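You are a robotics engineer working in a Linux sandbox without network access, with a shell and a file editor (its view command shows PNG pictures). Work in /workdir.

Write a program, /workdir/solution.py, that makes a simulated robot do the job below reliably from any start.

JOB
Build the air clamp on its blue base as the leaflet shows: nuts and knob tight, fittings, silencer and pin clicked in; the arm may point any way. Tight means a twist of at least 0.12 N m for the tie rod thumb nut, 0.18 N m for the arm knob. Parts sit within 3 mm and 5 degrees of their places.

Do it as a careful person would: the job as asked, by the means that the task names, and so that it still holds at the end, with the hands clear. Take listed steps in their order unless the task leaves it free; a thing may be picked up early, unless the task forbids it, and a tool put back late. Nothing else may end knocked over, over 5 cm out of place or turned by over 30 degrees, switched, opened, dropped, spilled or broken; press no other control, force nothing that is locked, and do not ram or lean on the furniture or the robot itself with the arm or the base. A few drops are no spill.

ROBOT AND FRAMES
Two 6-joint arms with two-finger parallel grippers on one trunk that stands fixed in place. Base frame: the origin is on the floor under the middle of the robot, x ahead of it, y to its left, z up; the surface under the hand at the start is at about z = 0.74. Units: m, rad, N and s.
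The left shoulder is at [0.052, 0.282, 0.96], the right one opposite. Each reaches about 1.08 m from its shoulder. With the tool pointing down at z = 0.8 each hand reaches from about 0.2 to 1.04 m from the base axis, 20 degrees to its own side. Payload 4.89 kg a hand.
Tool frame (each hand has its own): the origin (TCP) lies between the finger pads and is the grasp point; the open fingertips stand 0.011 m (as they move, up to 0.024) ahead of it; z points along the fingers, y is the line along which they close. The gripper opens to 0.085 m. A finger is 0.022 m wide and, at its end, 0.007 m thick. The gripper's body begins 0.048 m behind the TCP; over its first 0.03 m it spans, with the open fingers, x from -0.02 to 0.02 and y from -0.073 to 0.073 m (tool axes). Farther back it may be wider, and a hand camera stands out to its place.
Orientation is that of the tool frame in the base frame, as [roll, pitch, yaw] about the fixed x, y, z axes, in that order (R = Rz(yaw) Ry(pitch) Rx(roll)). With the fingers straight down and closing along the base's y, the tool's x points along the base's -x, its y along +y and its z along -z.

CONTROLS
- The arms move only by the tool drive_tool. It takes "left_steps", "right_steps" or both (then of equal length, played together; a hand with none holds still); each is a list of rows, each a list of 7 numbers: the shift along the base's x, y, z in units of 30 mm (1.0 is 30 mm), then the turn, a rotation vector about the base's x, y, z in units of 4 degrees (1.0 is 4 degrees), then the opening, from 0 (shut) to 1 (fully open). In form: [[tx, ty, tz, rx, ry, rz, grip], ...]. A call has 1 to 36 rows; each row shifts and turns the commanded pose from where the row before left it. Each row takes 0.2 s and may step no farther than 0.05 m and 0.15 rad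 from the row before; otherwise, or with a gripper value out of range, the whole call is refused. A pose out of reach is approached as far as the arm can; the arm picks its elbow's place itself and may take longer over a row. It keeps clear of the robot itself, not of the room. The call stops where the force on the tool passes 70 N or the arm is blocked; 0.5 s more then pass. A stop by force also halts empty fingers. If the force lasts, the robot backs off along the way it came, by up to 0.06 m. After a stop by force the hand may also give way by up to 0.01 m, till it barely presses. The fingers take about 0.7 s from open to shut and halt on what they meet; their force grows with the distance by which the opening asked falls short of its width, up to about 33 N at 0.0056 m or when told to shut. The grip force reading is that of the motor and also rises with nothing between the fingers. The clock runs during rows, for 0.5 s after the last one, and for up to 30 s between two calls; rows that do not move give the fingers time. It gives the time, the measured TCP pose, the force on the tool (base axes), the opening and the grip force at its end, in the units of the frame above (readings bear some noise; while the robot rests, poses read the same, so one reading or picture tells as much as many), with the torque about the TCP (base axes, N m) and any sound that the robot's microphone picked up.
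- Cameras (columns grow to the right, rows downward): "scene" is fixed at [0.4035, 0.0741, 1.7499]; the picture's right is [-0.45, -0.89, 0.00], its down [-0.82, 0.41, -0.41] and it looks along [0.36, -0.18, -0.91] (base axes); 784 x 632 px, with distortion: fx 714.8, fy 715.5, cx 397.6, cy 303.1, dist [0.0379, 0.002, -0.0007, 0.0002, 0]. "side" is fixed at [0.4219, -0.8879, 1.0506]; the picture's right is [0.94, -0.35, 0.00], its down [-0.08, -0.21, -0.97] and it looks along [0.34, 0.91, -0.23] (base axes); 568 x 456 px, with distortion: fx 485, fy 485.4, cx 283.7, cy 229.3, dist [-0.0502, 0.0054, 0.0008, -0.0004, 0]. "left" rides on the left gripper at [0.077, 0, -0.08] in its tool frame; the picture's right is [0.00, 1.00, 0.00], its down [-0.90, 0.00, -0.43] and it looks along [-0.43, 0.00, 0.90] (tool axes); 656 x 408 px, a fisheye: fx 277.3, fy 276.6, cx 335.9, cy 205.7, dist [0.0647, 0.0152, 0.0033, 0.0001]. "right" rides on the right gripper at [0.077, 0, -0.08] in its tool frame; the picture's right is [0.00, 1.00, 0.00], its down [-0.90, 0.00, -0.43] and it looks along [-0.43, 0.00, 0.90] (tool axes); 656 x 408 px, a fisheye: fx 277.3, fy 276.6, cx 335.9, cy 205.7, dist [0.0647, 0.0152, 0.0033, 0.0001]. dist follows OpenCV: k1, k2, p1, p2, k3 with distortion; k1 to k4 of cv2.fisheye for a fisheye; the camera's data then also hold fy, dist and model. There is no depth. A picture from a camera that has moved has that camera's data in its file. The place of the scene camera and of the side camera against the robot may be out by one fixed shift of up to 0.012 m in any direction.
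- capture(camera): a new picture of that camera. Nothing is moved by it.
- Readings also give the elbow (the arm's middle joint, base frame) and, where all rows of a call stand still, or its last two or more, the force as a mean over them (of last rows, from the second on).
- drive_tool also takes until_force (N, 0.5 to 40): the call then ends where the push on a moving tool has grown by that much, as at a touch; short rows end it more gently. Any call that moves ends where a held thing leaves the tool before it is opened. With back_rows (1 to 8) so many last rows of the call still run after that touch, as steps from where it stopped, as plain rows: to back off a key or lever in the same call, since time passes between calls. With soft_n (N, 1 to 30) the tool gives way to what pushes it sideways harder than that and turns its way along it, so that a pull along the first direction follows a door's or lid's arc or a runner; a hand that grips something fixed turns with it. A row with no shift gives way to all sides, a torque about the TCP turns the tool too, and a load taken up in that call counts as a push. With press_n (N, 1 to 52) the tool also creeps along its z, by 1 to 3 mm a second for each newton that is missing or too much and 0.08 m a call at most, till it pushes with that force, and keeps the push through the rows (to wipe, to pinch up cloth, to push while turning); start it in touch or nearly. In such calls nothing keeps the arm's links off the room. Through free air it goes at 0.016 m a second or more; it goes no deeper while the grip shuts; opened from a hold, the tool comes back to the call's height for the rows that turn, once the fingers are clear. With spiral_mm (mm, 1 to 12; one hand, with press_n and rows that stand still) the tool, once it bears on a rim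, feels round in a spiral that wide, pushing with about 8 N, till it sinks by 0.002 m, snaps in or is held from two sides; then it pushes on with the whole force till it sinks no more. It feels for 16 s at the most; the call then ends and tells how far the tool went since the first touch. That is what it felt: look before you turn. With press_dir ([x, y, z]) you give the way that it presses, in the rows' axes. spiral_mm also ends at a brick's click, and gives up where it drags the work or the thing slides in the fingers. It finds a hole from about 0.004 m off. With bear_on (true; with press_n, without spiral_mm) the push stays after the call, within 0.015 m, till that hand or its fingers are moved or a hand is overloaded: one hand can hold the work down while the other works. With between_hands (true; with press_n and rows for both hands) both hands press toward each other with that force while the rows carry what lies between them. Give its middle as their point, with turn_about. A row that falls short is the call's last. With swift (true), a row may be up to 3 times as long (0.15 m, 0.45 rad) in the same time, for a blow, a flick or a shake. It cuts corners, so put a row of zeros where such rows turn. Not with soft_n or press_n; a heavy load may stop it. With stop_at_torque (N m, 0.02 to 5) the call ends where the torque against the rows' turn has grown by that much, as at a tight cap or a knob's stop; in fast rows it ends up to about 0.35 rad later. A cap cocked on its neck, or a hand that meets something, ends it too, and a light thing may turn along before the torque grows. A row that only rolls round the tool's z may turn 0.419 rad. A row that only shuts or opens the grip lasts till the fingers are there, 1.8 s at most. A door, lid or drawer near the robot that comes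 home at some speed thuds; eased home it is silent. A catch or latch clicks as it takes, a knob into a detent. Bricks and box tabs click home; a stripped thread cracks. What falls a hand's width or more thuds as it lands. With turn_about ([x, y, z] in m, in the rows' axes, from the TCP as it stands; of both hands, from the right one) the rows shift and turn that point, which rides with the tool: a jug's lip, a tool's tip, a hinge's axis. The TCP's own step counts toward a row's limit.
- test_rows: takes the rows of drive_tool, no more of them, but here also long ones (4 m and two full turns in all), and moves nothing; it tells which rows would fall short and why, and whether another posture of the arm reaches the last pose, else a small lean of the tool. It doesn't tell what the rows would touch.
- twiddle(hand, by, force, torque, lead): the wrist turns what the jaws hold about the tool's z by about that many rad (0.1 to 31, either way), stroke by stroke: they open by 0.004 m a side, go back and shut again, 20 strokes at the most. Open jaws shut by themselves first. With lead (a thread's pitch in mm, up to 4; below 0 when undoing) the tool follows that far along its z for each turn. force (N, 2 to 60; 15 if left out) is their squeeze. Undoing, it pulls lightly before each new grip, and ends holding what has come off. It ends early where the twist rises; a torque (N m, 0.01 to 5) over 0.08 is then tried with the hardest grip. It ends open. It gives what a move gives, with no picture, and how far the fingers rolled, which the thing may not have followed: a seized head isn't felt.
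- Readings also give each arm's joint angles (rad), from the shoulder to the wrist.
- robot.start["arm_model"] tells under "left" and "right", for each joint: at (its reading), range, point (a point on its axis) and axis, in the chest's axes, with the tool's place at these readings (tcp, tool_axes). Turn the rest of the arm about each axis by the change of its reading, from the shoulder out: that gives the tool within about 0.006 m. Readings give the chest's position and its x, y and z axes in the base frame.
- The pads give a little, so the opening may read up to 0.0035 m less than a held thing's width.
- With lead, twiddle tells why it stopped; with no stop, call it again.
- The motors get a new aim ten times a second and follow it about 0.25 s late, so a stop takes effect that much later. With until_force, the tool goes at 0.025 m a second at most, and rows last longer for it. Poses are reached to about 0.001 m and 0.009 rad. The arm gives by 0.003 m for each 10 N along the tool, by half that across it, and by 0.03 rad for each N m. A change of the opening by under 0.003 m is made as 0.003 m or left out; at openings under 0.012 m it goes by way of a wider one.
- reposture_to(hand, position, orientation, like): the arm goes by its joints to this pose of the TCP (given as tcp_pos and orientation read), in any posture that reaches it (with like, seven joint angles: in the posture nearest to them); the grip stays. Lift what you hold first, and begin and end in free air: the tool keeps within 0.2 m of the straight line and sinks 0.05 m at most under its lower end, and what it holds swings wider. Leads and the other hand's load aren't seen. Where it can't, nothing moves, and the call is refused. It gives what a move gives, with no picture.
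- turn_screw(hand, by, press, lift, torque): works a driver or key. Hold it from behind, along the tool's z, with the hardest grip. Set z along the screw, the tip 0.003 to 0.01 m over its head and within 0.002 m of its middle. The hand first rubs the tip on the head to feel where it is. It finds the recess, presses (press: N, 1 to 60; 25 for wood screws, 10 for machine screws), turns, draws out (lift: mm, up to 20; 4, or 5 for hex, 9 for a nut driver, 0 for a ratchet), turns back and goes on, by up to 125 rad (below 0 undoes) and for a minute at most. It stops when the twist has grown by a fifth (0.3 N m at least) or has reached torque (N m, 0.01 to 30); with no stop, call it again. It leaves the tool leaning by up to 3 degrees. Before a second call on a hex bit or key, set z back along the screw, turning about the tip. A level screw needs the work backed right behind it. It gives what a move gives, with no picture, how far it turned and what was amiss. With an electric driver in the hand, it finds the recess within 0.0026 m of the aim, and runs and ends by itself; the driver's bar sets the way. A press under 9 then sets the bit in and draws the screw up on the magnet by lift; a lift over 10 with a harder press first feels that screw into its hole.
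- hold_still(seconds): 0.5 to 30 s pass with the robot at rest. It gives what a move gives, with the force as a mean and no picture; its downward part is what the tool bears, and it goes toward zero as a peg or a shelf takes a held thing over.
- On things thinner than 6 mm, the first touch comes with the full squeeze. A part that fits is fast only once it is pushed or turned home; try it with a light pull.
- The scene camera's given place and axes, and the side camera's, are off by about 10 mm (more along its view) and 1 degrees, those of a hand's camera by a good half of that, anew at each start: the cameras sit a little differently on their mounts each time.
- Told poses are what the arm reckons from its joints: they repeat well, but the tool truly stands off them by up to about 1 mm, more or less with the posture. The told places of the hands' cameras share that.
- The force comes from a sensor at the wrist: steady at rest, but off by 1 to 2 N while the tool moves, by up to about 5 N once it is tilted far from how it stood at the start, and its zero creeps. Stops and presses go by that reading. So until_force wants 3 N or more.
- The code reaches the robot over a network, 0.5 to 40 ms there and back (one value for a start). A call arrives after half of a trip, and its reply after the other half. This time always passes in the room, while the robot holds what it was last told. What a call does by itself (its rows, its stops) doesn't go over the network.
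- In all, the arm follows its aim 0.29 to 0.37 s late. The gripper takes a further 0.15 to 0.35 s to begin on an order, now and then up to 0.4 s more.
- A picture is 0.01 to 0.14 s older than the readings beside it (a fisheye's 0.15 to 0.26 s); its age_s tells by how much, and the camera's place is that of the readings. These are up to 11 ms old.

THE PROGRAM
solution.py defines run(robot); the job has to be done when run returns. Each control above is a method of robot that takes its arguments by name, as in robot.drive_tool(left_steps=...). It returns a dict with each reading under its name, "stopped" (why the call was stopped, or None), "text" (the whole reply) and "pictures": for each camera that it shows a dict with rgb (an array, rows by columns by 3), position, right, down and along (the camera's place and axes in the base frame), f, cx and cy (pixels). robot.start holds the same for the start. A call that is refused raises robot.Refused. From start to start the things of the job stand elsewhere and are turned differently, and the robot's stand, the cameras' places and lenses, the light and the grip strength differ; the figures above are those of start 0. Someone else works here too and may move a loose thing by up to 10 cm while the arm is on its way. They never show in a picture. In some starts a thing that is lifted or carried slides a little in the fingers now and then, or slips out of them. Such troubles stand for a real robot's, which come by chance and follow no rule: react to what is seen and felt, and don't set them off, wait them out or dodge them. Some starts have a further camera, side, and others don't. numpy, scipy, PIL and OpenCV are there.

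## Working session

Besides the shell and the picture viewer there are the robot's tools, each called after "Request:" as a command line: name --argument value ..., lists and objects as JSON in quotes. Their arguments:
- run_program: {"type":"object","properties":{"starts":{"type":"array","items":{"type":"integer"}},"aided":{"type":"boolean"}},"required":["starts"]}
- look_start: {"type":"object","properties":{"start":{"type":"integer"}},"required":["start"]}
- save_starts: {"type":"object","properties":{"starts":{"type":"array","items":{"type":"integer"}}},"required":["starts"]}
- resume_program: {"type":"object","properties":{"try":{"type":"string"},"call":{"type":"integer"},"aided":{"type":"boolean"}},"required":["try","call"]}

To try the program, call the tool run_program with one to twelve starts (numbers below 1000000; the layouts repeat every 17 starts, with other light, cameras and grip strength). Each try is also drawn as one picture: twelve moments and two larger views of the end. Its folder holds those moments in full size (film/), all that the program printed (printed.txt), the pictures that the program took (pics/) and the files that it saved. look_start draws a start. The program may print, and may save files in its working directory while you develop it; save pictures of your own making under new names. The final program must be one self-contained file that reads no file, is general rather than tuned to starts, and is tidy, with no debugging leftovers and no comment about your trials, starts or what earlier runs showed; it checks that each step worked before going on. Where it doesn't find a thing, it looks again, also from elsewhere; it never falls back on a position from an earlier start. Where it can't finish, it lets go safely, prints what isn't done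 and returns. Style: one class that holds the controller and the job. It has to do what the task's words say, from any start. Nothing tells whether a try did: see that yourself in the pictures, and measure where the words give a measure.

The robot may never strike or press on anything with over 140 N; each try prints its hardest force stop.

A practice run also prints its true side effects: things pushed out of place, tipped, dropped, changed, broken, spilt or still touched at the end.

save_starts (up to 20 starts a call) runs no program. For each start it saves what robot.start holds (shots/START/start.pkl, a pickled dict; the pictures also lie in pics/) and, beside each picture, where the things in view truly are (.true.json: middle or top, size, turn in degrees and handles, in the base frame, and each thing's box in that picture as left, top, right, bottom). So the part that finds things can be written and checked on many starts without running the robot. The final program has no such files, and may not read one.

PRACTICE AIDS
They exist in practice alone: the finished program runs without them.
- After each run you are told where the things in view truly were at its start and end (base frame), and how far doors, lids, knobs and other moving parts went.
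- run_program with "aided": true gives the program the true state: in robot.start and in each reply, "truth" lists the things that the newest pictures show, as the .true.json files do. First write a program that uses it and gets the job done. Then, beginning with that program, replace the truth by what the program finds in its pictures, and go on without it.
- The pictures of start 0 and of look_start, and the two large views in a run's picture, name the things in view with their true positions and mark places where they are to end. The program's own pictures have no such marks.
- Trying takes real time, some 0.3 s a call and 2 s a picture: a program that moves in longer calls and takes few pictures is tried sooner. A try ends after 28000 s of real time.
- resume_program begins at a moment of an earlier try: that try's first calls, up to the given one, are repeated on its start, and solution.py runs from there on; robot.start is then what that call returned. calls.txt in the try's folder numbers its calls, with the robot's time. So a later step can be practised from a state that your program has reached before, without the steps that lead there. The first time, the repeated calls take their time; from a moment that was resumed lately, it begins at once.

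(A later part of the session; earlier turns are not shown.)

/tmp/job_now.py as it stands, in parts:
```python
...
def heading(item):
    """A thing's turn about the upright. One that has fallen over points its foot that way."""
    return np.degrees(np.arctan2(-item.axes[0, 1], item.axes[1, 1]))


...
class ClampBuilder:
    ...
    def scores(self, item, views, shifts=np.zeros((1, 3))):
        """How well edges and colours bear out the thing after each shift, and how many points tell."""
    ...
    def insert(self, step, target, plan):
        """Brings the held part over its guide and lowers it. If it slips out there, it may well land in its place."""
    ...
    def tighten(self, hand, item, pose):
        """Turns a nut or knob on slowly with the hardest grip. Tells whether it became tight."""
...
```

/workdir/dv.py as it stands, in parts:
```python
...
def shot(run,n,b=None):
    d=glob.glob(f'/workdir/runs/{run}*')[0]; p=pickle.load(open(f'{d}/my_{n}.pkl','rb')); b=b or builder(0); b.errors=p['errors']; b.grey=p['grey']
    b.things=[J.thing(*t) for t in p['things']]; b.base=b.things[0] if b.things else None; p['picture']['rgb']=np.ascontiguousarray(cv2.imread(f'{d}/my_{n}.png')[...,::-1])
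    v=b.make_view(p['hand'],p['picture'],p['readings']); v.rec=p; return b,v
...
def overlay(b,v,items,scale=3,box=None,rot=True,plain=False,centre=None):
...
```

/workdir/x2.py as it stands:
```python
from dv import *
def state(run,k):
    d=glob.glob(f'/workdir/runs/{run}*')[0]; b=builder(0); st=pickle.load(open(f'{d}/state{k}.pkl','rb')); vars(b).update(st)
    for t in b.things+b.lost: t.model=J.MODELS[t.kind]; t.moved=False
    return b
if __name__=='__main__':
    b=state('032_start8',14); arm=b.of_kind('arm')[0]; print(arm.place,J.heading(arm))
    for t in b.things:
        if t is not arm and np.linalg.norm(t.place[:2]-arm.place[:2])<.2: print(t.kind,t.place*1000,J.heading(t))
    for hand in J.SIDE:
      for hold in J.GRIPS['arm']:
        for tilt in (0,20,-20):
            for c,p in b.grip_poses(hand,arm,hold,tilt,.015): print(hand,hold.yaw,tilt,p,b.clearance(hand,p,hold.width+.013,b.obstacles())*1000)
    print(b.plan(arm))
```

```bash
cd /workdir && cat mk.py src/dev_tail.py lg.sh ed.py; (time python fake.py "[10,14]" 036 | grep -v '!! reach' | tail -30)
```

```text
import sys,glob,re,pickle
src=''.join(open(f).read() for f in sorted(glob.glob('/workdir/src/parts/*.py')))
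a=dict(x.split('=') for x in sys.argv[1:] if '=' in x)
if 'final' in sys.argv:
    out=''.join(l for l in src.splitlines(True) if not re.match(r'\s*self\.(note|study|mark)\(',l))
else:
    res=a.get('resume') and '/workdir/runs/'+a['resume'].split(':')[0]+'/state'+a['resume'].split(':')[1]+'.pkl'
    if res: print('call',pickle.load(open(res,'rb'))['n'])
    out=src+f"\n\nRESUME = {res!r}\nSTOP_AT = {a.get('stop',99)}\nVERBOSE = {a.get('v',0)}\n"+open('/workdir/src/dev_tail.py').read()
compile(out,'s','exec'); open('/workdir/solution.py','w').write(out); print(len(out.splitlines()),'lines')


# ======================================================================= development harness
import pickle as _pk, time as _tm, traceback as _tb, os as _os, resource as _rs
np.set_printoptions(precision=3, suppress=True, linewidth=400)


NAMES = {'nut': 'tie rod thumb nut', 'gasket': 'cylinder gasket', 'buffer ring': 'buffer ring', 'barrel': 'cylinder barrel', 'piston rod': 'piston rod', 'piston ring': 'piston ring',
         'head': 'cylinder head', 'bush': 'rod bush', 'wiper': 'rod wiper', 'arm': 'clamp arm', 'knob': 'arm knob', 'pin': 'pressure pin', 'fitting': 'air fitting', 'silencer': 'silencer'}


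class Spy:
    def __init__(s, robot, log, n=0):
        s.r, s.n, s.log, s.start, s.Refused, s.truth, s.t = robot, n, log, robot.start, robot.Refused, None, 0

    def __getattr__(s, name):
        f = getattr(s.r, name)

        def call(**kw):
            s.n += 1
            r = f(**kw)
            s.t = r.get('time', s.t)
            if name == 'capture':
                s.truth = r.get('truth')
            if r.get('stopped') and 'changed by as much' not in r['stopped'] or r.get('heard'):
                s.log('CALL', name, (r.get('stopped') or '')[:120], r.get('heard'))
            return r
        return call


class Dev(ClampBuilder):
    def __init__(s, robot):
        s.file, s.t0 = open('log.txt', 'w'), _tm.time()
        super().__init__(Spy(robot, s.note))
        if RESUME:
            state = _pk.load(open(RESUME, 'rb'))
            s.robot.n = state.pop('n')
            vars(s).update(state)
            for item in s.things + s.lost:
                item.model = MODELS[item.kind]
                item.proof, item.moved = getattr(item, 'proof', 1.0), False

    def prepare(s):
        if not RESUME:
            super().prepare()

    def note(s, *words):
        if words[0] == 'aim' and not VERBOSE:
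            return
        if words[0] == 'route' and words[1] == 0:
            return
        text = ' '.join(f'{w:.2f}' if isinstance(w, float) else str(w).replace('\n', '') for w in words)
        print(f'[{s.robot.n} {s.robot.t:.0f}s r{_tm.time() - s.t0:.0f}]', text.replace('np.float64', '').replace('array', ''), file=s.file, flush=True)
        if words[0] in ('TROUBLE', 'fallen_'):
            print(s.done, s.robot.n, text[:100])

    def mark(s):
        s.note('=== STEP', s.done, STEPS[s.done].kind, 'MB', _rs.getrusage(0).ru_maxrss // 1024)
        slim = lambda items: [SimpleNamespace(**{**vars(i), 'model': None}) for i in items]
        things = slim(s.things)
        _pk.dump(dict(n=s.robot.n, asked=s.asked, errors=s.errors, grey=s.grey, things=things, lost=slim(s.lost), base=things[0],
                      at_work=s.at_work, aims=s.aims, done=s.done), open(f'state{s.done}.pkl', 'wb'))
        if s.done == STOP_AT:
            raise SystemExit

    def look(s, hand):
        picture = s.robot.capture(camera=hand)['pictures'][hand]
        n = s.robot.n
        cv2.imwrite(f'my_{n}.png', picture['rgb'][..., ::-1])
        _pk.dump(dict(hand=hand, picture={k: v for k, v in picture.items() if k != 'rgb'}, truth=s.robot.truth, errors=s.errors, grey=s.grey,
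                      readings={k: v for k, v in s.readings.items() if k.startswith(hand)}, done=s.done,
                      held=s.held and next(i for i, t in enumerate(s.things) if t is s.held.item),
                      things=[(t.kind, t.place, t.axes, t.state) for t in s.things]), open(f'my_{n}.pkl', 'wb'))
        return s.make_view(hand, picture, s.readings)

    def true_of(s, item):
        T = [t for t in s.robot.truth or [] if t['name'] == NAMES.get(item.kind)]
        if T:
            t = min(T, key=lambda t: np.linalg.norm(np.array(t['centre']) - item.place))
            return (np.r_[t['centre'][:2], t['foot_top_z'][0]] - item.place) * 1000, t.get('yaw'), t.get('tilt')

    def lose(s, item):
        s.robot.capture(camera='scene')
        s.note('LOST', item.kind, item.place, [(t['centre'], t.get('yaw'), t.get('tilt')) for t in s.robot.truth or [] if t['name'] == NAMES.get(item.kind)])
        super().lose(item)

    def study(s, item, view):
        s.note('truth-est', s.true_of(item))



def run(robot):
    dev = Dev(robot)
    try:
        dev.build()
    except SystemExit:
        print('stopped at', STOP_AT)
    except Exception:
        print(_tb.format_exc()[-900:])
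        dev.note(_tb.format_exc())
    print('calls', dev.robot.n, 'real', round(_tm.time() - dev.t0), 'cpu', round(_tm.process_time()))
# usage: lg.sh run from to [filter-out regex]
awk -F'[][ ]' -v a=$2 -v b=$3 '$2>=a && $2<=b' runs/$1/log.txt | grep -v "] aim\|${4:-zzzz}" | sed -e "s/'hold': namespace([^)]*), //; s/ r[0-9]*\]/]/; s/  */ /g; s/'cost': (\([0-9.]\{3\}\)[0-9]*)/\1/" | cut -c1-${W:-170}
def sub(p,*pairs):
    p='/workdir/src/parts/'+p if '/' not in p else p; s=open(p).read()
    for a,b in zip(pairs[::2],pairs[1::2]):
        assert s.count(a)==1,(s.count(a),a)
        s=s.replace(a,b)
    open(p,'w').write(s)
def swap(p,start,end,new):
    p='/workdir/src/parts/'+p if '/' not in p else p; s=open(p).read()
    assert s.count(start)==1,(s.count(start),start)
    i=s.index(start); j=s.index(end,i+len(start)) if end else len(s)
    open(p,'w').write(s[:i]+new+s[j:])
   13 TROUBLE the nut is upside down
   13 set down nut [ 0.793  0.124  0.777 29.917 18.   ] [ 0.  0. -1.] 0
   13 set down nut [  0.745   0.109   0.753 -90.083 -60.   ] [ 0.001  1.    -0.   ] 9.755514101841886
   13 set down nut [  0.755   0.117   0.766  59.917 -60.   ] [0. 0. 1.] 0
The air clamp is built.
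10 calls 470 rows 3773 59 s
   13 TROUBLE the nut is upside down
   13 set down nut [ 0.795  0.075  0.775 30.008  0.   ] [ 0.  0. -1.] 0
   13 set down nut [   0.787    0.086    0.753 -119.992  -60.   ] [ 0.5    0.866 -0.   ] 9.75551410569447
   13 set down nut [  0.805   0.092   0.766  60.008 -60.   ] [0. 0. 1.] 0
The air clamp is built.
14 calls 472 rows 3713 60 s
real	1m59.710s
user	1m59.228s
sys	0m0.585s
```

```bash
cd /workdir && python mk.py
```

```text
1794 lines
```

Request:
run_program --starts '[10,11,12,14,17,18,19,20]' --aided true

```text
start 10: the program ran to its end; ended at 1478 s after 650 calls; force stops 0; side effects: none; picture: runs/037_start10/film.png
truly, at the start (base frame, m): cylinder gasket middle [0.815, 0.295, 0.755], turned -90.0 degrees; cylinder gasket middle [0.907, 0.292, 0.755], turned -87.0 degrees; buffer ring middle [0.649, 0.344, 0.744], turned -34.0 degrees; buffer ring middle [0.715, 0.332, 0.744], turned -72.0 degrees; cylinder barrel middle [0.853, 0.117, 0.765], turned 21.0 degrees; piston rod middle [0.694, 0.269, 0.8], turned -162.0 degrees; piston ring middle [0.738, 0.017, 0.744], turned -116.0 degrees; cylinder head middle [0.742, 0.443, 0.749], turned -11.0 degrees; rod bush middle [0.872, -0.143, 0.752], turned -33.0 degrees; rod wiper middle [0.679, 0.038, 0.744], turned -83.0 degrees; clamp arm middle [0.657, -0.105, 0.747], turned 148.0 degrees; tie rod thumb nut middle [0.956, -0.348, 0.751], turned -172.0 degrees; tie rod thumb nut middle [0.975, -0.077, 0.751], turned -32.0 degrees; tie rod thumb nut middle [0.655, -0.269, 0.751], turned 155.0 degrees; tie rod thumb nut middle [0.92, -0.233, 0.751], turned -156.0 degrees; arm knob middle [0.814, -0.209, 0.749], turned 163.0 degrees
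truly, at the end (base frame, m): cylinder gasket middle [0.864, -0.01, 0.82], turned -90.0 degrees; cylinder gasket middle [0.865, -0.01, 0.767], turned -91.0 degrees; buffer ring middle [0.864, -0.01, 0.77], turned -131.0 degrees; buffer ring middle [0.865, -0.01, 0.8], turned -84.0 degrees; cylinder barrel middle [0.864, -0.01, 0.794], turned -90.0 degrees; piston rod middle [0.864, -0.01, 0.834], turned -179.0 degrees; piston ring middle [0.865, -0.01, 0.792], turned -114.0 degrees; cylinder head middle [0.865, -0.01, 0.831], turned -90.0 degrees; rod bush middle [0.864, -0.01, 0.836], turned -11.0 degrees; rod wiper middle [0.864, -0.009, 0.852], turned -93.0 degrees; clamp arm middle [0.861, 0.019, 0.875], turned 97.0 degrees; tie rod thumb nut middle [0.884, 0.026, 0.851], turned -158.0 degrees; tie rod thumb nut middle [0.846, 0.027, 0.851], turned -53.0 degrees; tie rod thumb nut middle [0.845, -0.045, 0.851], turned 172.0 degrees; tie rod thumb nut middle [0.883, -0.046, 0.851], turned 156.0 degrees; arm knob middle [0.864, -0.009, 0.891], turned 58.0 degrees
2 99 TROUBLE the barrel is not where it was
The air clamp is built.
calls 650 real 1848 cpu 108

start 11: the program ran to its end; ended at 479 s after 204 calls; force stops 0; side effects: none; picture: runs/037_start11/film.png
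truly, at the start (base frame, m): cylinder gasket middle [0.815, 0.245, 0.755], turned -90.0 degrees; cylinder gasket middle [0.904, 0.242, 0.755], turned -91.0 degrees; buffer ring middle [0.89, 0.065, 0.744], turned -128.0 degrees; buffer ring middle [0.767, 0.336, 0.744], turned 175.0 degrees; cylinder barrel middle [0.771, 0.115, 0.765], turned -1.0 degrees; piston rod middle [0.984, 0.097, 0.8], turned -35.0 degrees; piston ring middle [0.689, -0.01, 0.744], turned 52.0 degrees; cylinder head middle [0.665, -0.101, 0.749], turned 145.0 degrees; rod bush middle [0.952, -0.234, 0.752], turned 26.0 degrees; rod wiper middle [0.741, 0.058, 0.744], turned 2.0 degrees; clamp arm middle [0.725, 0.219, 0.747], turned 105.0 degrees; tie rod thumb nut middle [0.898, -0.322, 0.751], turned -20.0 degrees; tie rod thumb nut middle [0.627, -0.379, 0.751], turned 51.0 degrees; tie rod thumb nut middle [0.803, -0.479, 0.751], turned -46.0 degrees; tie rod thumb nut middle [0.677, -0.297, 0.751], turned 42.0 degrees; arm knob middle [0.848, -0.207, 0.749], turned 88.0 degrees
truly, at the end (base frame, m): cylinder gasket middle [0.815, 0.245, 0.755], turned -90.0 degrees; cylinder gasket middle [0.904, 0.242, 0.755], turned -91.0 degrees; buffer ring middle [0.89, 0.065, 0.744], turned -128.0 degrees; buffer ring middle [0.767, 0.336, 0.744], turned 175.0 degrees; cylinder barrel middle [0.771, 0.115, 0.765], turned -1.0 degrees; piston rod middle [0.984, 0.097, 0.8], turned -35.0 degrees; piston ring middle [0.689, -0.01, 0.744], turned 52.0 degrees; cylinder head middle [0.665, -0.101, 0.749], turned 145.0 degrees; rod bush middle [0.952, -0.234, 0.752], turned 26.0 degrees; rod wiper middle [0.741, 0.058, 0.744], turned 2.0 degrees; clamp arm middle [0.725, 0.219, 0.747],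 turned 105.0 degrees; tie rod thumb nut middle [0.898, -0.322, 0.751], turned -20.0 degrees; tie rod thumb nut middle [0.627, -0.379, 0.751], turned 51.0 degrees; tie rod thumb nut middle [0.803, -0.479, 0.751], turned -46.0 degrees; tie rod thumb nut middle [0.677, -0.297, 0.751], turned 42.0 degrees; arm knob middle [0.848, -0.207, 0.749], turned 88.0 degrees
0 105 TROUBLE the buffer ring is not where it was
0 116 TROUBLE the buffer ring is not where it was
0 133 TROUBLE the buffer ring is not where it was
0 150 TROUBLE the buffer ring is not where it was
0 167 TROUBLE the buffer ring is not where it was
0 184 TROUBLE the buffer ring is not where it was
0 201 TROUBLE the buffer ring is not where it was
Stopped, as the buffer ring is not where it was. Not done: buffer ring, gasket, barrel, piston rod, piston ring, buffer ring, gasket, head, bush, wiper, nut, nut, nut, nut, arm, knob, silencer, fitting, fitting, pin
calls 204 real 485 cpu 98

start 12: the program ran to its end; ended at 1540 s after 699 calls; force stops 0; side effects: none; picture: runs/037_start12/film.png
truly, at the start (base frame, m): cylinder gasket middle [0.819, 0.196, 0.755], turned -92.0 degrees; cylinder gasket middle [0.906, 0.196, 0.755], turned -90.0 degrees; buffer ring middle [0.856, -0.262, 0.744], turned -110.0 degrees; buffer ring middle [0.655, -0.129, 0.744], turned -124.0 degrees; cylinder barrel middle [0.948, 0.061, 0.765], turned 14.0 degrees; piston rod middle [0.664, 0.05, 0.8], turned -68.0 degrees; piston ring middle [0.778, 0.329, 0.744], turned -19.0 degrees; cylinder head middle [0.824, 0.051, 0.749], turned 72.0 degrees; rod bush middle [0.63, -0.183, 0.752], turned 81.0 degrees; rod wiper middle [0.818, -0.402, 0.744], turned -121.0 degrees; clamp arm middle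 [0.708, -0.212, 0.747], turned -23.0 degrees; tie rod thumb nut middle [0.73, -0.095, 0.751], turned -100.0 degrees; tie rod thumb nut middle [0.727, 0.076, 0.751], turned -3.0 degrees; tie rod thumb nut middle [0.89, -0.381, 0.751], turned -68.0 degrees; tie rod thumb nut middle [0.952, -0.148, 0.751], turned -102.0 degrees; arm knob middle [0.643, -0.338, 0.749], turned 156.0 degrees
truly, at the end (base frame, m): cylinder gasket middle [0.864, -0.11, 0.767], turned -90.0 degrees; cylinder gasket middle [0.864, -0.11, 0.82], turned -90.0 degrees; buffer ring middle [0.864, -0.11, 0.8], turned -91.0 degrees; buffer ring middle [0.864, -0.111, 0.77], turned -63.0 degrees; cylinder barrel middle [0.864, -0.11, 0.794], turned 90.0 degrees; piston rod middle [0.864, -0.11, 0.834], turned -87.0 degrees; piston ring middle [0.864, -0.11, 0.792], turned -50.0 degrees; cylinder head middle [0.865, -0.11, 0.831], turned 90.0 degrees; rod bush middle [0.864, -0.109, 0.836], turned 79.0 degrees; rod wiper middle [0.864, -0.109, 0.852], turned -95.0 degrees; clamp arm middle [0.86, -0.08, 0.874], turned 98.0 degrees; tie rod thumb nut middle [0.845, -0.146, 0.851], turned -97.0 degrees; tie rod thumb nut middle [0.845, -0.074, 0.851], turned 63.0 degrees; tie rod thumb nut middle [0.883, -0.146, 0.851], turned -114.0 degrees; tie rod thumb nut middle [0.883, -0.074, 0.851], turned 4.0 degrees; arm knob middle [0.864, -0.109, 0.891], turned 61.0 degrees
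9 216 TROUBLE the wiper is not where it was
11 299 TROUBLE the nut slipped out of the fingers
11 316 TROUBLE the nut slipped out of the fingers
The air clamp is built.
calls 699 real 1838 cpu 154

start 14: the program ran to its end; ended at 1444 s after 648 calls; force stops 0; side effects: none; picture: runs/037_start14/film.png
truly, at the start (base frame, m): cylinder gasket middle [0.817, 0.24, 0.755], turned -93.0 degrees; cylinder gasket middle [0.903, 0.245, 0.755], turned -90.0 degrees; buffer ring middle [0.722, -0.064, 0.744], turned 167.0 degrees; buffer ring middle [0.929, 0.134, 0.744], turned 60.0 degrees; cylinder barrel middle [0.965, -0.072, 0.765], turned 94.0 degrees; piston rod middle [0.669, 0.063, 0.8], turned -124.0 degrees; piston ring middle [0.717, 0.235, 0.744], turned -3.0 degrees; cylinder head middle [0.825, 0.086, 0.749], turned 88.0 degrees; rod bush middle [0.755, -0.115, 0.752], turned -85.0 degrees; rod wiper middle [0.837, -0.167, 0.744], turned -43.0 degrees; clamp arm middle [0.667, -0.37, 0.747], turned -37.0 degrees; tie rod thumb nut middle [0.727, 0.031, 0.751], turned -119.0 degrees; tie rod thumb nut middle [0.754, -0.019, 0.751], turned 81.0 degrees; tie rod thumb nut middle [0.815, -0.344, 0.751], turned -78.0 degrees; tie rod thumb nut middle [0.664, -0.23, 0.751], turned -56.0 degrees; arm knob middle [0.78, -0.265, 0.749], turned 48.0 degrees
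truly, at the end (base frame, m): cylinder gasket middle [0.864, -0.06, 0.82], turned -90.0 degrees; cylinder gasket middle [0.864, -0.06, 0.767], turned -90.0 degrees; buffer ring middle [0.864, -0.06, 0.77], turned -128.0 degrees; buffer ring middle [0.864, -0.06, 0.8], turned 6.0 degrees; cylinder barrel middle [0.864, -0.06, 0.794], turned 90.0 degrees; piston rod middle [0.864, -0.06, 0.834], turned -177.0 degrees; piston ring middle [0.864, -0.061, 0.792], turned -69.0 degrees; cylinder head middle [0.864, -0.06, 0.831], turned 90.0 degrees; rod bush middle [0.864, -0.06, 0.836], turned -79.0 degrees; rod wiper middle [0.864, -0.059, 0.852], turned -52.0 degrees; clamp arm middle [0.859, -0.031, 0.875], turned 99.0 degrees; tie rod thumb nut middle [0.883, -0.024, 0.851], turned -137.0 degrees; tie rod thumb nut middle [0.883, -0.096, 0.851], turned 19.0 degrees; tie rod thumb nut middle [0.845, -0.024, 0.851], turned -115.0 degrees; tie rod thumb nut middle [0.845, -0.096, 0.851], turned -57.0 degrees; arm knob middle [0.864, -0.059, 0.891], turned -33.0 degrees
10 228 TROUBLE the fingers missed the nut
The air clamp is built.
calls 648 real 1861 cpu 121

start 17: the program ran to its end; ended at 1454 s after 648 calls; force stops 0; side effects: none; picture: runs/037_start17/film.png
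truly, at the start (base frame, m): cylinder gasket middle [0.825, 0.246, 0.755], turned -92.0 degrees; cylinder gasket middle [0.903, 0.245, 0.755], turned -90.0 degrees; buffer ring middle [0.736, 0.09, 0.744], turned -37.0 degrees; buffer ring middle [0.63, 0.153, 0.744], turned 147.0 degrees; cylinder barrel middle [0.958, 0.075, 0.765], turned 2.0 degrees; piston rod middle [0.707, 0.226, 0.8], turned -149.0 degrees; piston ring middle [0.706, 0.35, 0.744], turned -165.0 degrees; cylinder head middle [0.853, 0.108, 0.749], turned -98.0 degrees; rod bush middle [0.664, -0.24, 0.752], turned 20.0 degrees; rod wiper middle [0.987, -0.031, 0.744], turned -34.0 degrees; clamp arm middle [0.797, -0.212, 0.747], turned -179.0 degrees; tie rod thumb nut middle [0.931, -0.275, 0.751], turned 171.0 degrees; tie rod thumb nut middle [0.63, -0.3, 0.751], turned 36.0 degrees; tie rod thumb nut middle [0.886, -0.211, 0.751], turned 114.0 degrees; tie rod thumb nut middle [0.663, -0.033, 0.751], turned 170.0 degrees; arm knob middle [0.804, -0.464, 0.749], turned 21.0 degrees
truly, at the end (base frame, m): cylinder gasket middle [0.864, -0.061, 0.82], turned -90.0 degrees; cylinder gasket middle [0.865, -0.06, 0.767], turned -90.0 degrees; buffer ring middle [0.864, -0.06, 0.77], turned 16.0 degrees; buffer ring middle [0.865, -0.061, 0.8], turned 130.0 degrees; cylinder barrel middle [0.864, -0.061, 0.794], turned -90.0 degrees; piston rod middle [0.864, -0.061, 0.834], turned -177.0 degrees; piston ring middle [0.865, -0.061, 0.792], turned 160.0 degrees; cylinder head middle [0.865, -0.061, 0.831], turned -90.0 degrees; rod bush middle [0.864, -0.06, 0.836], turned 34.0 degrees; rod wiper middle [0.864, -0.06, 0.852], turned -80.0 degrees; clamp arm middle [0.86, -0.032, 0.875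], turned 98.0 degrees; tie rod thumb nut middle [0.845, -0.096, 0.851], turned -176.0 degrees; tie rod thumb nut middle [0.883, -0.096, 0.851], turned -12.0 degrees; tie rod thumb nut middle [0.883, -0.024, 0.851], turned 125.0 degrees; tie rod thumb nut middle [0.845, -0.024, 0.851], turned 105.0 degrees; arm knob middle [0.864, -0.06, 0.891], turned -75.0 degrees
19 603 TROUBLE the pin is not where it was
The air clamp is built.
calls 648 real 1840 cpu 125

start 18: the program ran to its end; ended at 1534 s after 690 calls; force stops 0; side effects: none; picture: runs/037_start18/film.png
truly, at the start (base frame, m): cylinder gasket middle [0.815, 0.345, 0.755], turned -90.0 degrees; cylinder gasket middle [0.903, 0.345, 0.755], turned -90.0 degrees; buffer ring middle [0.744, 0.342, 0.744], turned 173.0 degrees; buffer ring middle [0.642, 0.314, 0.744], turned 91.0 degrees; cylinder barrel middle [0.973, 0.146, 0.765], turned -90.0 degrees; piston rod middle [0.71, 0.235, 0.8], turned 62.0 degrees; piston ring middle [0.96, 0.258, 0.744], turned 150.0 degrees; cylinder head middle [0.823, 0.221, 0.749], turned 53.0 degrees; rod bush middle [0.93, -0.118, 0.752], turned 53.0 degrees; rod wiper middle [0.798, -0.091, 0.744], turned 89.0 degrees; clamp arm middle [0.682, 0.107, 0.747], turned 24.0 degrees; tie rod thumb nut middle [0.748, -0.063, 0.751], turned 18.0 degrees; tie rod thumb nut middle [0.668, -0.357, 0.751], turned -120.0 degrees; tie rod thumb nut middle [0.912, -0.2, 0.751], turned -14.0 degrees; tie rod thumb nut middle [0.706, -0.057, 0.751], turned 63.0 degrees; arm knob middle [0.655, -0.07, 0.749], turned -26.0 degrees
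truly, at the end (base frame, m): cylinder gasket middle [0.864, 0.039, 0.767], turned 90.0 degrees; cylinder gasket middle [0.865, 0.04, 0.82], turned -90.0 degrees; buffer ring middle [0.865, 0.041, 0.8], turned 97.0 degrees; buffer ring middle [0.865, 0.04, 0.77], turned 13.0 degrees; cylinder barrel middle [0.864, 0.04, 0.794], turned -90.0 degrees; piston rod middle [0.865, 0.04, 0.834], turned -19.0 degrees; piston ring middle [0.865, 0.041, 0.792], turned 68.0 degrees; cylinder head middle [0.865, 0.04, 0.831], turned 90.0 degrees; rod bush middle [0.865, 0.04, 0.836], turned 79.0 degrees; rod wiper middle [0.865, 0.039, 0.852], turned 105.0 degrees; clamp arm middle [0.858, 0.011, 0.875], turned -103.0 degrees; tie rod thumb nut middle [0.883, 0.004, 0.851], turned -2.0 degrees; tie rod thumb nut middle [0.845, 0.076, 0.851], turned -135.0 degrees; tie rod thumb nut middle [0.883, 0.076, 0.851], turned -9.0 degrees; tie rod thumb nut middle [0.845, 0.004, 0.851], turned 105.0 degrees; arm knob middle [0.864, 0.039, 0.891], turned -141.0 degrees
7 197 TROUBLE the head slipped out of the fingers
13 425 TROUBLE the nut slipped out of the fingers
The air clamp is built.
calls 690 real 1893 cpu 129

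start 19: the program ran to its end; ended at 1489 s after 672 calls; force stops 0; side effects: none; picture: runs/037_start19/film.png
truly, at the start (base frame, m): cylinder gasket middle [0.813, 0.197, 0.755], turned -97.0 degrees; cylinder gasket middle [0.906, 0.19, 0.755], turned -94.0 degrees; buffer ring middle [0.715, 0.246, 0.744], turned 103.0 degrees; buffer ring middle [0.736, 0.159, 0.744], turned 39.0 degrees; cylinder barrel middle [1.034, 0.213, 0.765], turned 141.0 degrees; piston rod middle [0.831, -0.005, 0.8], turned 101.0 degrees; piston ring middle [0.686, 0.022, 0.744], turned 178.0 degrees; cylinder head middle [0.65, 0.104, 0.749], turned -174.0 degrees; rod bush middle [0.691, -0.164, 0.752], turned 17.0 degrees; rod wiper middle [0.913, -0.246, 0.744], turned -149.0 degrees; clamp arm middle [0.752, -0.236, 0.747], turned -36.0 degrees; tie rod thumb nut middle [0.836, 0.111, 0.751], turned -7.0 degrees; tie rod thumb nut middle [0.657, -0.205, 0.751], turned -96.0 degrees; tie rod thumb nut middle [0.641, -0.477, 0.751], turned -160.0 degrees; tie rod thumb nut middle [0.907, -0.415, 0.751], turned -85.0 degrees; arm knob middle [0.643, -0.304, 0.749], turned 163.0 degrees
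truly, at the end (base frame, m): cylinder gasket middle [0.862, -0.104, 0.767], turned -89.0 degrees; cylinder gasket middle [0.862, -0.104, 0.82], turned -89.0 degrees; buffer ring middle [0.862, -0.104, 0.8], turned 66.0 degrees; buffer ring middle [0.861, -0.104, 0.77], turned 83.0 degrees; cylinder barrel middle [0.861, -0.104, 0.794], turned 91.0 degrees; piston rod middle [0.861, -0.104, 0.834], turned 92.0 degrees; piston ring middle [0.862, -0.104, 0.792], turned 143.0 degrees; cylinder head middle [0.861, -0.104, 0.831], turned -89.0 degrees; rod bush middle [0.861, -0.104, 0.836], turned 39.0 degrees; rod wiper middle [0.861, -0.104, 0.852], turned -138.0 degrees; clamp arm middle [0.858, -0.074, 0.875], turned 98.0 degrees; tie rod thumb nut middle [0.842, -0.068, 0.851], turned -70.0 degrees; tie rod thumb nut middle [0.88, -0.067, 0.851], turned -99.0 degrees; tie rod thumb nut middle [0.843, -0.14, 0.851], turned -131.0 degrees; tie rod thumb nut middle [0.881, -0.139, 0.851], turned -116.0 degrees; arm knob middle [0.861, -0.103, 0.891], turned 56.0 degrees
2 110 TROUBLE the barrel slipped out of the fingers
2 121 TROUBLE the barrel is not where it was
The air clamp is built.
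calls 672 real 1851 cpu 116

start 20: the program ran to its end; ended at 1429 s after 642 calls; force stops 0; side effects: none; picture: runs/037_start20/film.png
truly, at the start (base frame, m): cylinder gasket middle [0.815, 0.345, 0.755], turned -90.0 degrees; cylinder gasket middle [0.902, 0.34, 0.755], turned -92.0 degrees; buffer ring middle [0.69, 0.363, 0.744], turned -178.0 degrees; buffer ring middle [0.979, 0.41, 0.744], turned -80.0 degrees; cylinder barrel middle [0.943, 0.207, 0.765], turned -169.0 degrees; piston rod middle [0.698, -0.062, 0.8], turned 105.0 degrees; piston ring middle [0.674, 0.25, 0.744], turned 157.0 degrees; cylinder head middle [0.695, 0.137, 0.749], turned -85.0 degrees; rod bush middle [0.843, -0.12, 0.752], turned -52.0 degrees; rod wiper middle [0.657, -0.22, 0.744], turned -26.0 degrees; clamp arm middle [0.891, -0.266, 0.747], turned -147.0 degrees; tie rod thumb nut middle [0.627, -0.045, 0.751], turned -135.0 degrees; tie rod thumb nut middle [0.741, -0.358, 0.751], turned -100.0 degrees; tie rod thumb nut middle [0.703, 0.032, 0.751], turned -167.0 degrees; tie rod thumb nut middle [1.06, -0.235, 0.751], turned -107.0 degrees; arm knob middle [0.665, -0.283, 0.749], turned 58.0 degrees
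truly, at the end (base frame, m): cylinder gasket middle [0.862, 0.039, 0.82], turned -90.0 degrees; cylinder gasket middle [0.862, 0.04, 0.767], turned 90.0 degrees; buffer ring middle [0.862, 0.04, 0.77], turned 104.0 degrees; buffer ring middle [0.862, 0.039, 0.8], turned -130.0 degrees; cylinder barrel middle [0.861, 0.039, 0.794], turned 90.0 degrees; piston rod middle [0.862, 0.039, 0.834], turned 73.0 degrees; piston ring middle [0.862, 0.039, 0.792], turned 95.0 degrees; cylinder head middle [0.862, 0.039, 0.831], turned -90.0 degrees; rod bush middle [0.861, 0.039, 0.836], turned -37.0 degrees; rod wiper middle [0.861, 0.039, 0.852], turned 4.0 degrees; clamp arm middle [0.856, 0.01, 0.875], turned -101.0 degrees; tie rod thumb nut middle [0.843, 0.003, 0.851], turned -93.0 degrees; tie rod thumb nut middle [0.881, 0.075, 0.851], turned -88.0 degrees; tie rod thumb nut middle [0.881, 0.003, 0.851], turned 158.0 degrees; tie rod thumb nut middle [0.843, 0.075, 0.851], turned -129.0 degrees; arm knob middle [0.862, 0.038, 0.891], turned -32.0 degrees
The air clamp is built.
calls 642 real 1731 cpu 104
```

```bash
cd /workdir && W=260 ./lg.sh 037_start11 0 140
```

```text
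[68 128s] base [863.988 -59.941 740. ] 0.00 2.78
[68 128s] leaflet 2.07 [ 1.06 -0.084 0.74 ]
[68 128s] find gasket [2.94, 2.89, 2.85, 2.15, 0.86, 0.66]
[68 128s] find silencer [1.26, 0.21, 0.18, 0.14, 0.08]
[68 128s] find fitting [1.5, 1.49, 0.4, 0.16, 0.13, 0.12, 0.08, 0.04]
[68 128s] find head [2.67, 0.04]
[68 128s] find arm [1.4, 1.38, 0.86, 0.78, 0.24]
[68 128s] find buffer ring [2.87, 0.51, 0.19]
[68 128s] find piston ring [2.7, 0.21]
[68 128s] find piston rod [1.67, 0.38, 0.08, 0.0, -0.04]
[68 128s] find bush [2.4, 0.52, 0.14, 0.13]
[68 128s] find barrel [2.37, 0.31, 0.25, 0.16, 0.04]
[68 128s] find knob [2.68, 1.21, 0.87, 0.44, 0.38]
[68 128s] find wiper [2.35, 1.13, 1.13, 0.67, 0.36]
[68 128s] find pin [1.76, 0.11, 0.07, 0.0, 0.0]
[68 128s] find nut [2.49, 2.47, 2.11, 2.07, 0.46, 0.21, 0.07, 0.04, 0.02, 0.01, 0.01, 0.0, 0.0, -0.13]
[68 128s] stock {'buffer ring': 1} {'left': ([[-0.001, 0.007, -0.001], [ 0. , -0.003, 0.001], [ 0. , -0. , 0.001]]), 'right': ([[-0.006, -0.001, 0.007], [-0.001, 0. , 0.004], [-0. , 0. , 0. ]])}
[101 218s] find buffer ring [2.62]
[101 218s] stock {} {'left': ([[-0.001, 0.008, -0.001], [ 0.005, -0.002, 0.002], [ 0. , -0. , 0.001]]), 'right': ([[-0.006, -0.001, 0.008], [ 0. , 0. , 0.004], [-0. , 0. , 0. ]])}
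[101 218s] === STEP 0 buffer ring MB 335
[101 218s] plan buffer ring [0.767 0.336 0.74 ] 0.30 left take [ 0.767 0.336 0.765 -0. 0. ] put None 0 aside 0.00
[104 238s] confirm buffer ring 0.00 [-4. -4. 0.] -0.00
[105 238s] LOST buffer ring [0.767 0.336 0.74 ] [([0.89, 0.065, 0.744], -128.0, 0), ([0.767, 0.336, 0.744], 175.0, 0)]
[105 238s] TROUBLE the buffer ring is not where it was
[113 252s] fallen buffer ring [(3.04, ([767., 337., 744.]), 0)]
[113 252s] plan buffer ring [0.767 0.337 0.74 ] 0.00 left take [ 0.767 0.337 0.765 -0.002 0. ] put None 0 aside 0.00
[115 263s] confirm buffer ring 0.00 [-4. -4. 0.] -0.00
[116 263s] LOST buffer ring [0.767 0.337 0.74 ] [([0.89, 0.065, 0.744], -128.0, 0), ([0.767, 0.336, 0.744], 175.0, 0)]
[116 263s] TROUBLE the buffer ring is not where it was
[124 277s] fallen buffer ring [(2.86, ([767., 337., 744.]), 0)]
[130 293s] follow base 3 [0.469 0.111 0. ] -0.10 2.58
[130 293s] plan buffer ring [0.767 0.337 0.74 ] 0.00 left take [ 0.767 0.337 0.765 -0.002 0. ] put None 0 aside 0.00
[132 304s] confirm buffer ring 0.00 [-4. -4. 0.] -0.00
[133 304s] LOST buffer ring [0.767 0.337 0.74 ] [([0.89, 0.065, 0.744], -128.0, 0), ([0.767, 0.336, 0.744], 175.0, 0)]
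[133 304s] TROUBLE the buffer ring is not where it was
```

```bash
cd /workdir && cat dv.py x1.py x2.py; for s in 10 12 14 17 18 19 20; do echo "== $s"; grep -c "tighten.*torque" runs/037_start$s/log.txt;  grep -c "snap" runs/037_start$s/log.txt; grep "peck" runs/037_start$s/log.txt | cut -c1-120; done
```

```text
import numpy as np, cv2, pickle, glob, sys, time, types, importlib.util
np.set_printoptions(precision=2, suppress=True, linewidth=200)
def source(): return ''.join(open(f).read() for f in sorted(glob.glob('/workdir/src/parts/*.py')))
open('/tmp/job_now.py','w').write(source())
sp=importlib.util.spec_from_file_location('job','/tmp/job_now.py'); J=importlib.util.module_from_spec(sp); sp.loader.exec_module(J)
from t1 import truth
SETS={0:'runs/027_start0',**{i:f'runs/028_start{i}' for i in (1,2,3,4,5,6,10,14)}}
NAMES={'tie rod thumb nut':'nut','cylinder gasket':'gasket','buffer ring':'buffer ring','cylinder barrel':'barrel','piston rod':'piston rod','piston ring':'piston ring','cylinder head':'head','rod bush':'bush','rod wiper':'wiper','clamp arm':'arm','arm knob':'knob'}
J.ClampBuilder.note=lambda s,*w: VERB and print(*w)
VERB=[]
def shot(run,n,b=None):
    d=glob.glob(f'/workdir/runs/{run}*')[0]; p=pickle.load(open(f'{d}/my_{n}.pkl','rb')); b=b or builder(0); b.errors=p['errors']; b.grey=p['grey']
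    b.things=[J.thing(*t) for t in p['things']]; b.base=b.things[0] if b.things else None; p['picture']['rgb']=np.ascontiguousarray(cv2.imread(f'{d}/my_{n}.png')[...,::-1])
    v=b.make_view(p['hand'],p['picture'],p['readings']); v.rec=p; return b,v
def builder(s=0):
    return J.ClampBuilder(types.SimpleNamespace(start=pickle.load(open(f'shots/{s%17}/start.pkl','rb'))))
def load(s):
    b=builder(s); V=[]
    for k,p in enumerate(pickle.load(open(SETS[s]+'/my_views.pkl','rb'))):
        p['rgb']=np.ascontiguousarray(cv2.imread(f'{SETS[s]}/my_{k}.png')[...,::-1]); v=b.make_view(p['hand'],p,p['now']); v.tag=p['tag']; v.k=k; V.append(v)
    return b,V
def true_thing(t):
    k=NAMES[t['name']]; yaw=t['yaw']-(90 if k in('gasket','barrel','head') else 0); R=J.turn(yaw)
    p=np.r_[t['centre'][:2],t['foot_top_z'][0]]
    return J.thing(k,p,R)
def overlay(b,v,items,scale=3,box=None,rot=True,plain=False,centre=None):
    im=cv2.resize(np.clip((v.lens['rgb']*128./v.grey)[...,::-1],0,255).astype(np.uint8),None,fx=scale,fy=scale,interpolation=cv2.INTER_CUBIC); U=[]
    for it in items:
        P,u,n=b.seen_edges(v,it); U.append(u)
        if not plain:
            for q in (u+.5)*scale-.5: cv2.circle(im,(int(q[0]*16),int(q[1]*16)),14,(255,0,255),-1,cv2.LINE_AA,4)
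    if box:
        it=items[0]; c=b.project(v,it.place+it.axes[:,2]*it.model.height/2 if centre is None else centre)*scale
        x=int(np.clip(c[0]-box[0]/2,0,im.shape[1]-box[0])); y=int(np.clip(c[1]-box[1]/2,0,im.shape[0]-box[1])); im=im[y:y+box[1],x:x+box[0]]
    return np.ascontiguousarray(im[::-1,::-1] if rot else im)
def grid(ims,cols):
    ims=list(ims)
    while len(ims)%cols: ims.append(np.zeros_like(ims[0]))
    return np.vstack([np.hstack(ims[i:i+cols]) for i in range(0,len(ims),cols)])
from dv import *
import os
def views(run,a,b,last=None):
    d=glob.glob(f'/workdir/runs/{run}*')[0]; N=[n for n in range(a,b+1) if os.path.exists(f'{d}/my_{n}.pkl')]
    bb=builder(0); V=[]
    for n in N:
        bb,v=shot(run,n,bb); v.n=n; V.append(v)
    if last: shot(run,last,bb)
    return bb,V
if __name__=='__main__':
    VERB.append(1)
    b,V=views('035_start15',0,68,103 if os.path.exists('runs/035_start15/my_103.pkl') else 104)
    print(len(V),[t.kind for t in b.things])
    print(b.seeds(J.SIGNS['arm'],J.TABLE,V,J.WORK_AREA,7))
    b.find('arm',V)
    it=J.thing('arm',[.638,-.194,.74],J.turn(-105)); near=b.nearest_views(it,V,5)
    for k in (0,180):
        it=J.thing('arm',[.638,-.194,.74],J.turn(-105+k)); b.refine([it],near); print(b.borne_out(it,near),b.scores(it,near),it.place)
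    cv2.imwrite('v/a.png',grid([overlay(b,v,[it],2,(400,300)) for v in near],3))
from dv import *
def state(run,k):
    d=glob.glob(f'/workdir/runs/{run}*')[0]; b=builder(0); st=pickle.load(open(f'{d}/state{k}.pkl','rb')); vars(b).update(st)
    for t in b.things+b.lost: t.model=J.MODELS[t.kind]; t.moved=False
    return b
if __name__=='__main__':
    b=state('032_start8',14); arm=b.of_kind('arm')[0]; print(arm.place,J.heading(arm))
    for t in b.things:
        if t is not arm and np.linalg.norm(t.place[:2]-arm.place[:2])<.2: print(t.kind,t.place*1000,J.heading(t))
    for hand in J.SIDE:
      for hold in J.GRIPS['arm']:
        for tilt in (0,20,-20):
            for c,p in b.grip_poses(hand,arm,hold,tilt,.015): print(hand,hold.yaw,tilt,p,b.clearance(hand,p,hold.width+.013,b.obstacles())*1000)
    print(b.plan(arm))
== 10
5
8
[637 1446s r1818] touch peck [-0.083  0.295 -0.214] [-1.0, -0.4, 0.0]
== 12
4
8
[687 1519s r1816] touch peck [-0.206  0.609 -1.001] [0.8, 0.9, 0.2]
== 14
3
8
[636 1423s r1841] touch peck [ 0.784  0.483 -0.701] [-0.6, 0.4, 1.2]
== 17
5
8
[636 1427s r1817] touch peck [ 0.307  0.283 -0.611] [0.6, 0.6, 0.5]
== 18
5
8
[678 1512s r1869] touch peck [-0.165 -0.487  0.201] [-1.0, 0.0, 1.9]
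== 19
5
8
[660 1468s r1827] touch peck [ 0.983  0.751 -0.099] [0.0, 0.9, 0.2]
== 20
4
8
[630 1408s r1711] touch peck [ 0.076 -0.677 -0.4  ] [-0.7, 0.1, 1.2]
```

```bash
cd /workdir && cat > /tmp/q1.py <<'E'
import sys; sys.path.insert(0,'/workdir')
from dv import *
b,v=shot('037_start11',115)
for t in b.things: print(t.kind,t.place*1000,J.heading(t))
it=[t for t in b.things if t.kind=='buffer ring'][-1]
print(b.scores(it,[v]))
cv2.imwrite('v/a.png',overlay(b,v,b.things,2))
E
python /tmp/q1.py; for s in 12 14 20; do grep "tighten" runs/037_start$s/log.txt | cut -c1-150; echo; done
```

```text
base [863.907 -60.218 740.   ] -0.06279632044531785
leaflet [1059.665  -83.949  740.   ] -0.9361378324596921
gasket [903.719 241.754 754.   ] -1.4313790142414105
gasket [815.135 244.705 754.   ] -0.13316441780285476
gasket rack [859.066 243.781 740.   ] 178.09070204152155
silencer [ 723.902 -390.075  761.   ] -2.391933593575499
fitting [ 723.713 -350.058  761.   ] -0.0002928291937348214
fitting [ 723.647 -309.88   761.   ] -0.0005460357976369617
fitting rack [ 723.68  -329.969  740.   ] 90.09430154113579
head [ 664.546 -101.213  740.   ] 54.98992033939743
arm [725.114 219.112 740.   ] 105.55308590583458
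buffer ring [890.129  64.577 740.   ] -0.0012357430601332294
piston ring [688.547 -10.392 740.   ] -0.00020346778721337227
piston rod [984.05   97.565 740.   ] -0.0003737775950475462
bush [ 952.09  -233.867  740.   ] -0.011395378363793703
barrel [770.518 114.957 740.   ] -90.54642242123218
knob [ 848.124 -207.087  740.   ] 0.0005862422023583707
wiper [741.259  58.137 740.   ] 0.0013107225211731062
pin [ 764.216 -230.016  740.   ] -0.0005156453477455963
nut [ 898.029 -322.623  740.   ] 0.002684921154141577
nut [ 627.1   -378.772  740.   ] 0.0012370666247491717
nut [ 803.34  -479.294  740.   ] 0.0007369060484656876
nut [ 677.087 -297.503  740.   ] 0.0017592806239296417
buffer ring [766.73  336.639 740.   ] -0.00195777792318516
(array([0.]), array([0.]), 0)
[286 614s r722] tighten [-0.07, -0.08, 0.02] 2.01 15.10 stopped in row 21 (right hand): the torque grew by the amount asked; the commanded pose is now
[384 850s r979] tighten [-0.05, 0.04, 0.0] -58.73 14.80 stopped in row 21 (right hand): the torque grew by the amount asked; the commanded pose is now
[440 992s r1164] tighten [-0.07, -0.03, 0.01] 8.71 15.10 stopped in row 15 (right hand): the torque grew by the amount asked; the commanded pose is no
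[506 1151s r1338] tighten [-0.04, -0.07, 0.0] -67.21 15.10 stopped in row 23 (right hand): the torque grew by the amount asked; the commanded pose is 
[581 1314s r1615] tighten [-0.09, 0.07, 0.18] -31.68 27.30 None
[591 1335s r1653] tighten [-0.11, 0.08, 0.28] -31.51 27.50 None

[284 641s r803] tighten [-0.06, -0.09, -0.03] -5.90 15.10 stopped in row 24 (right hand): the torque grew by the amount asked; the commanded pose is n
[336 765s r957] tighten [-0.01, -0.14, 0.02] -65.60 15.10 stopped in row 23 (right hand): the torque grew by the amount asked; the commanded pose is n
[388 882s r1125] tighten [-0.03, -0.03, 0.03] -0.57 15.10 stopped in row 18 (right hand): the torque grew by the amount asked; the commanded pose is n
[442 1012s r1295] tighten [-0.11, -0.03, 0.21] -67.61 14.80 None
[508 1151s r1477] tighten [-0.08, -0.12, 0.05] -35.29 28.10 None
[530 1212s r1615] tighten [-0.2, -0.14, 0.16] -34.78 28.10 None
[540 1234s r1651] tighten [-0.09, -0.09, 0.28] -34.21 26.70 None

[277 614s r712] tighten [0.13, 0.05, -0.04] 35.70 14.80 stopped in row 18 (left hand): the torque grew by the amount asked; the commanded pose is now 
[329 725s r847] tighten [0.06, 0.15, -0.06] -28.30 14.80 stopped in row 20 (left hand): the torque grew by the amount asked; the commanded pose is now
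[384 859s r1023] tighten [0.14, 0.13, -0.02] 35.29 15.10 stopped in row 16 (left hand): the torque grew by the amount asked; the commanded pose is now
[438 992s r1180] tighten [0.03, 0.12, 0.24] -49.27 15.10 None
[521 1189s r1477] tighten [0.08, 0.17, 0.12] -32.77 28.10 None
[531 1210s r1515] tighten [0.09, 0.16, 0.18] -31.40 27.30 None
[541 1230s r1549] tighten [0.07, 0.16, -0.01] -10.20 27.50 stopped in row 19 (left hand): the torque grew by the amount asked; the commanded pose is n
```

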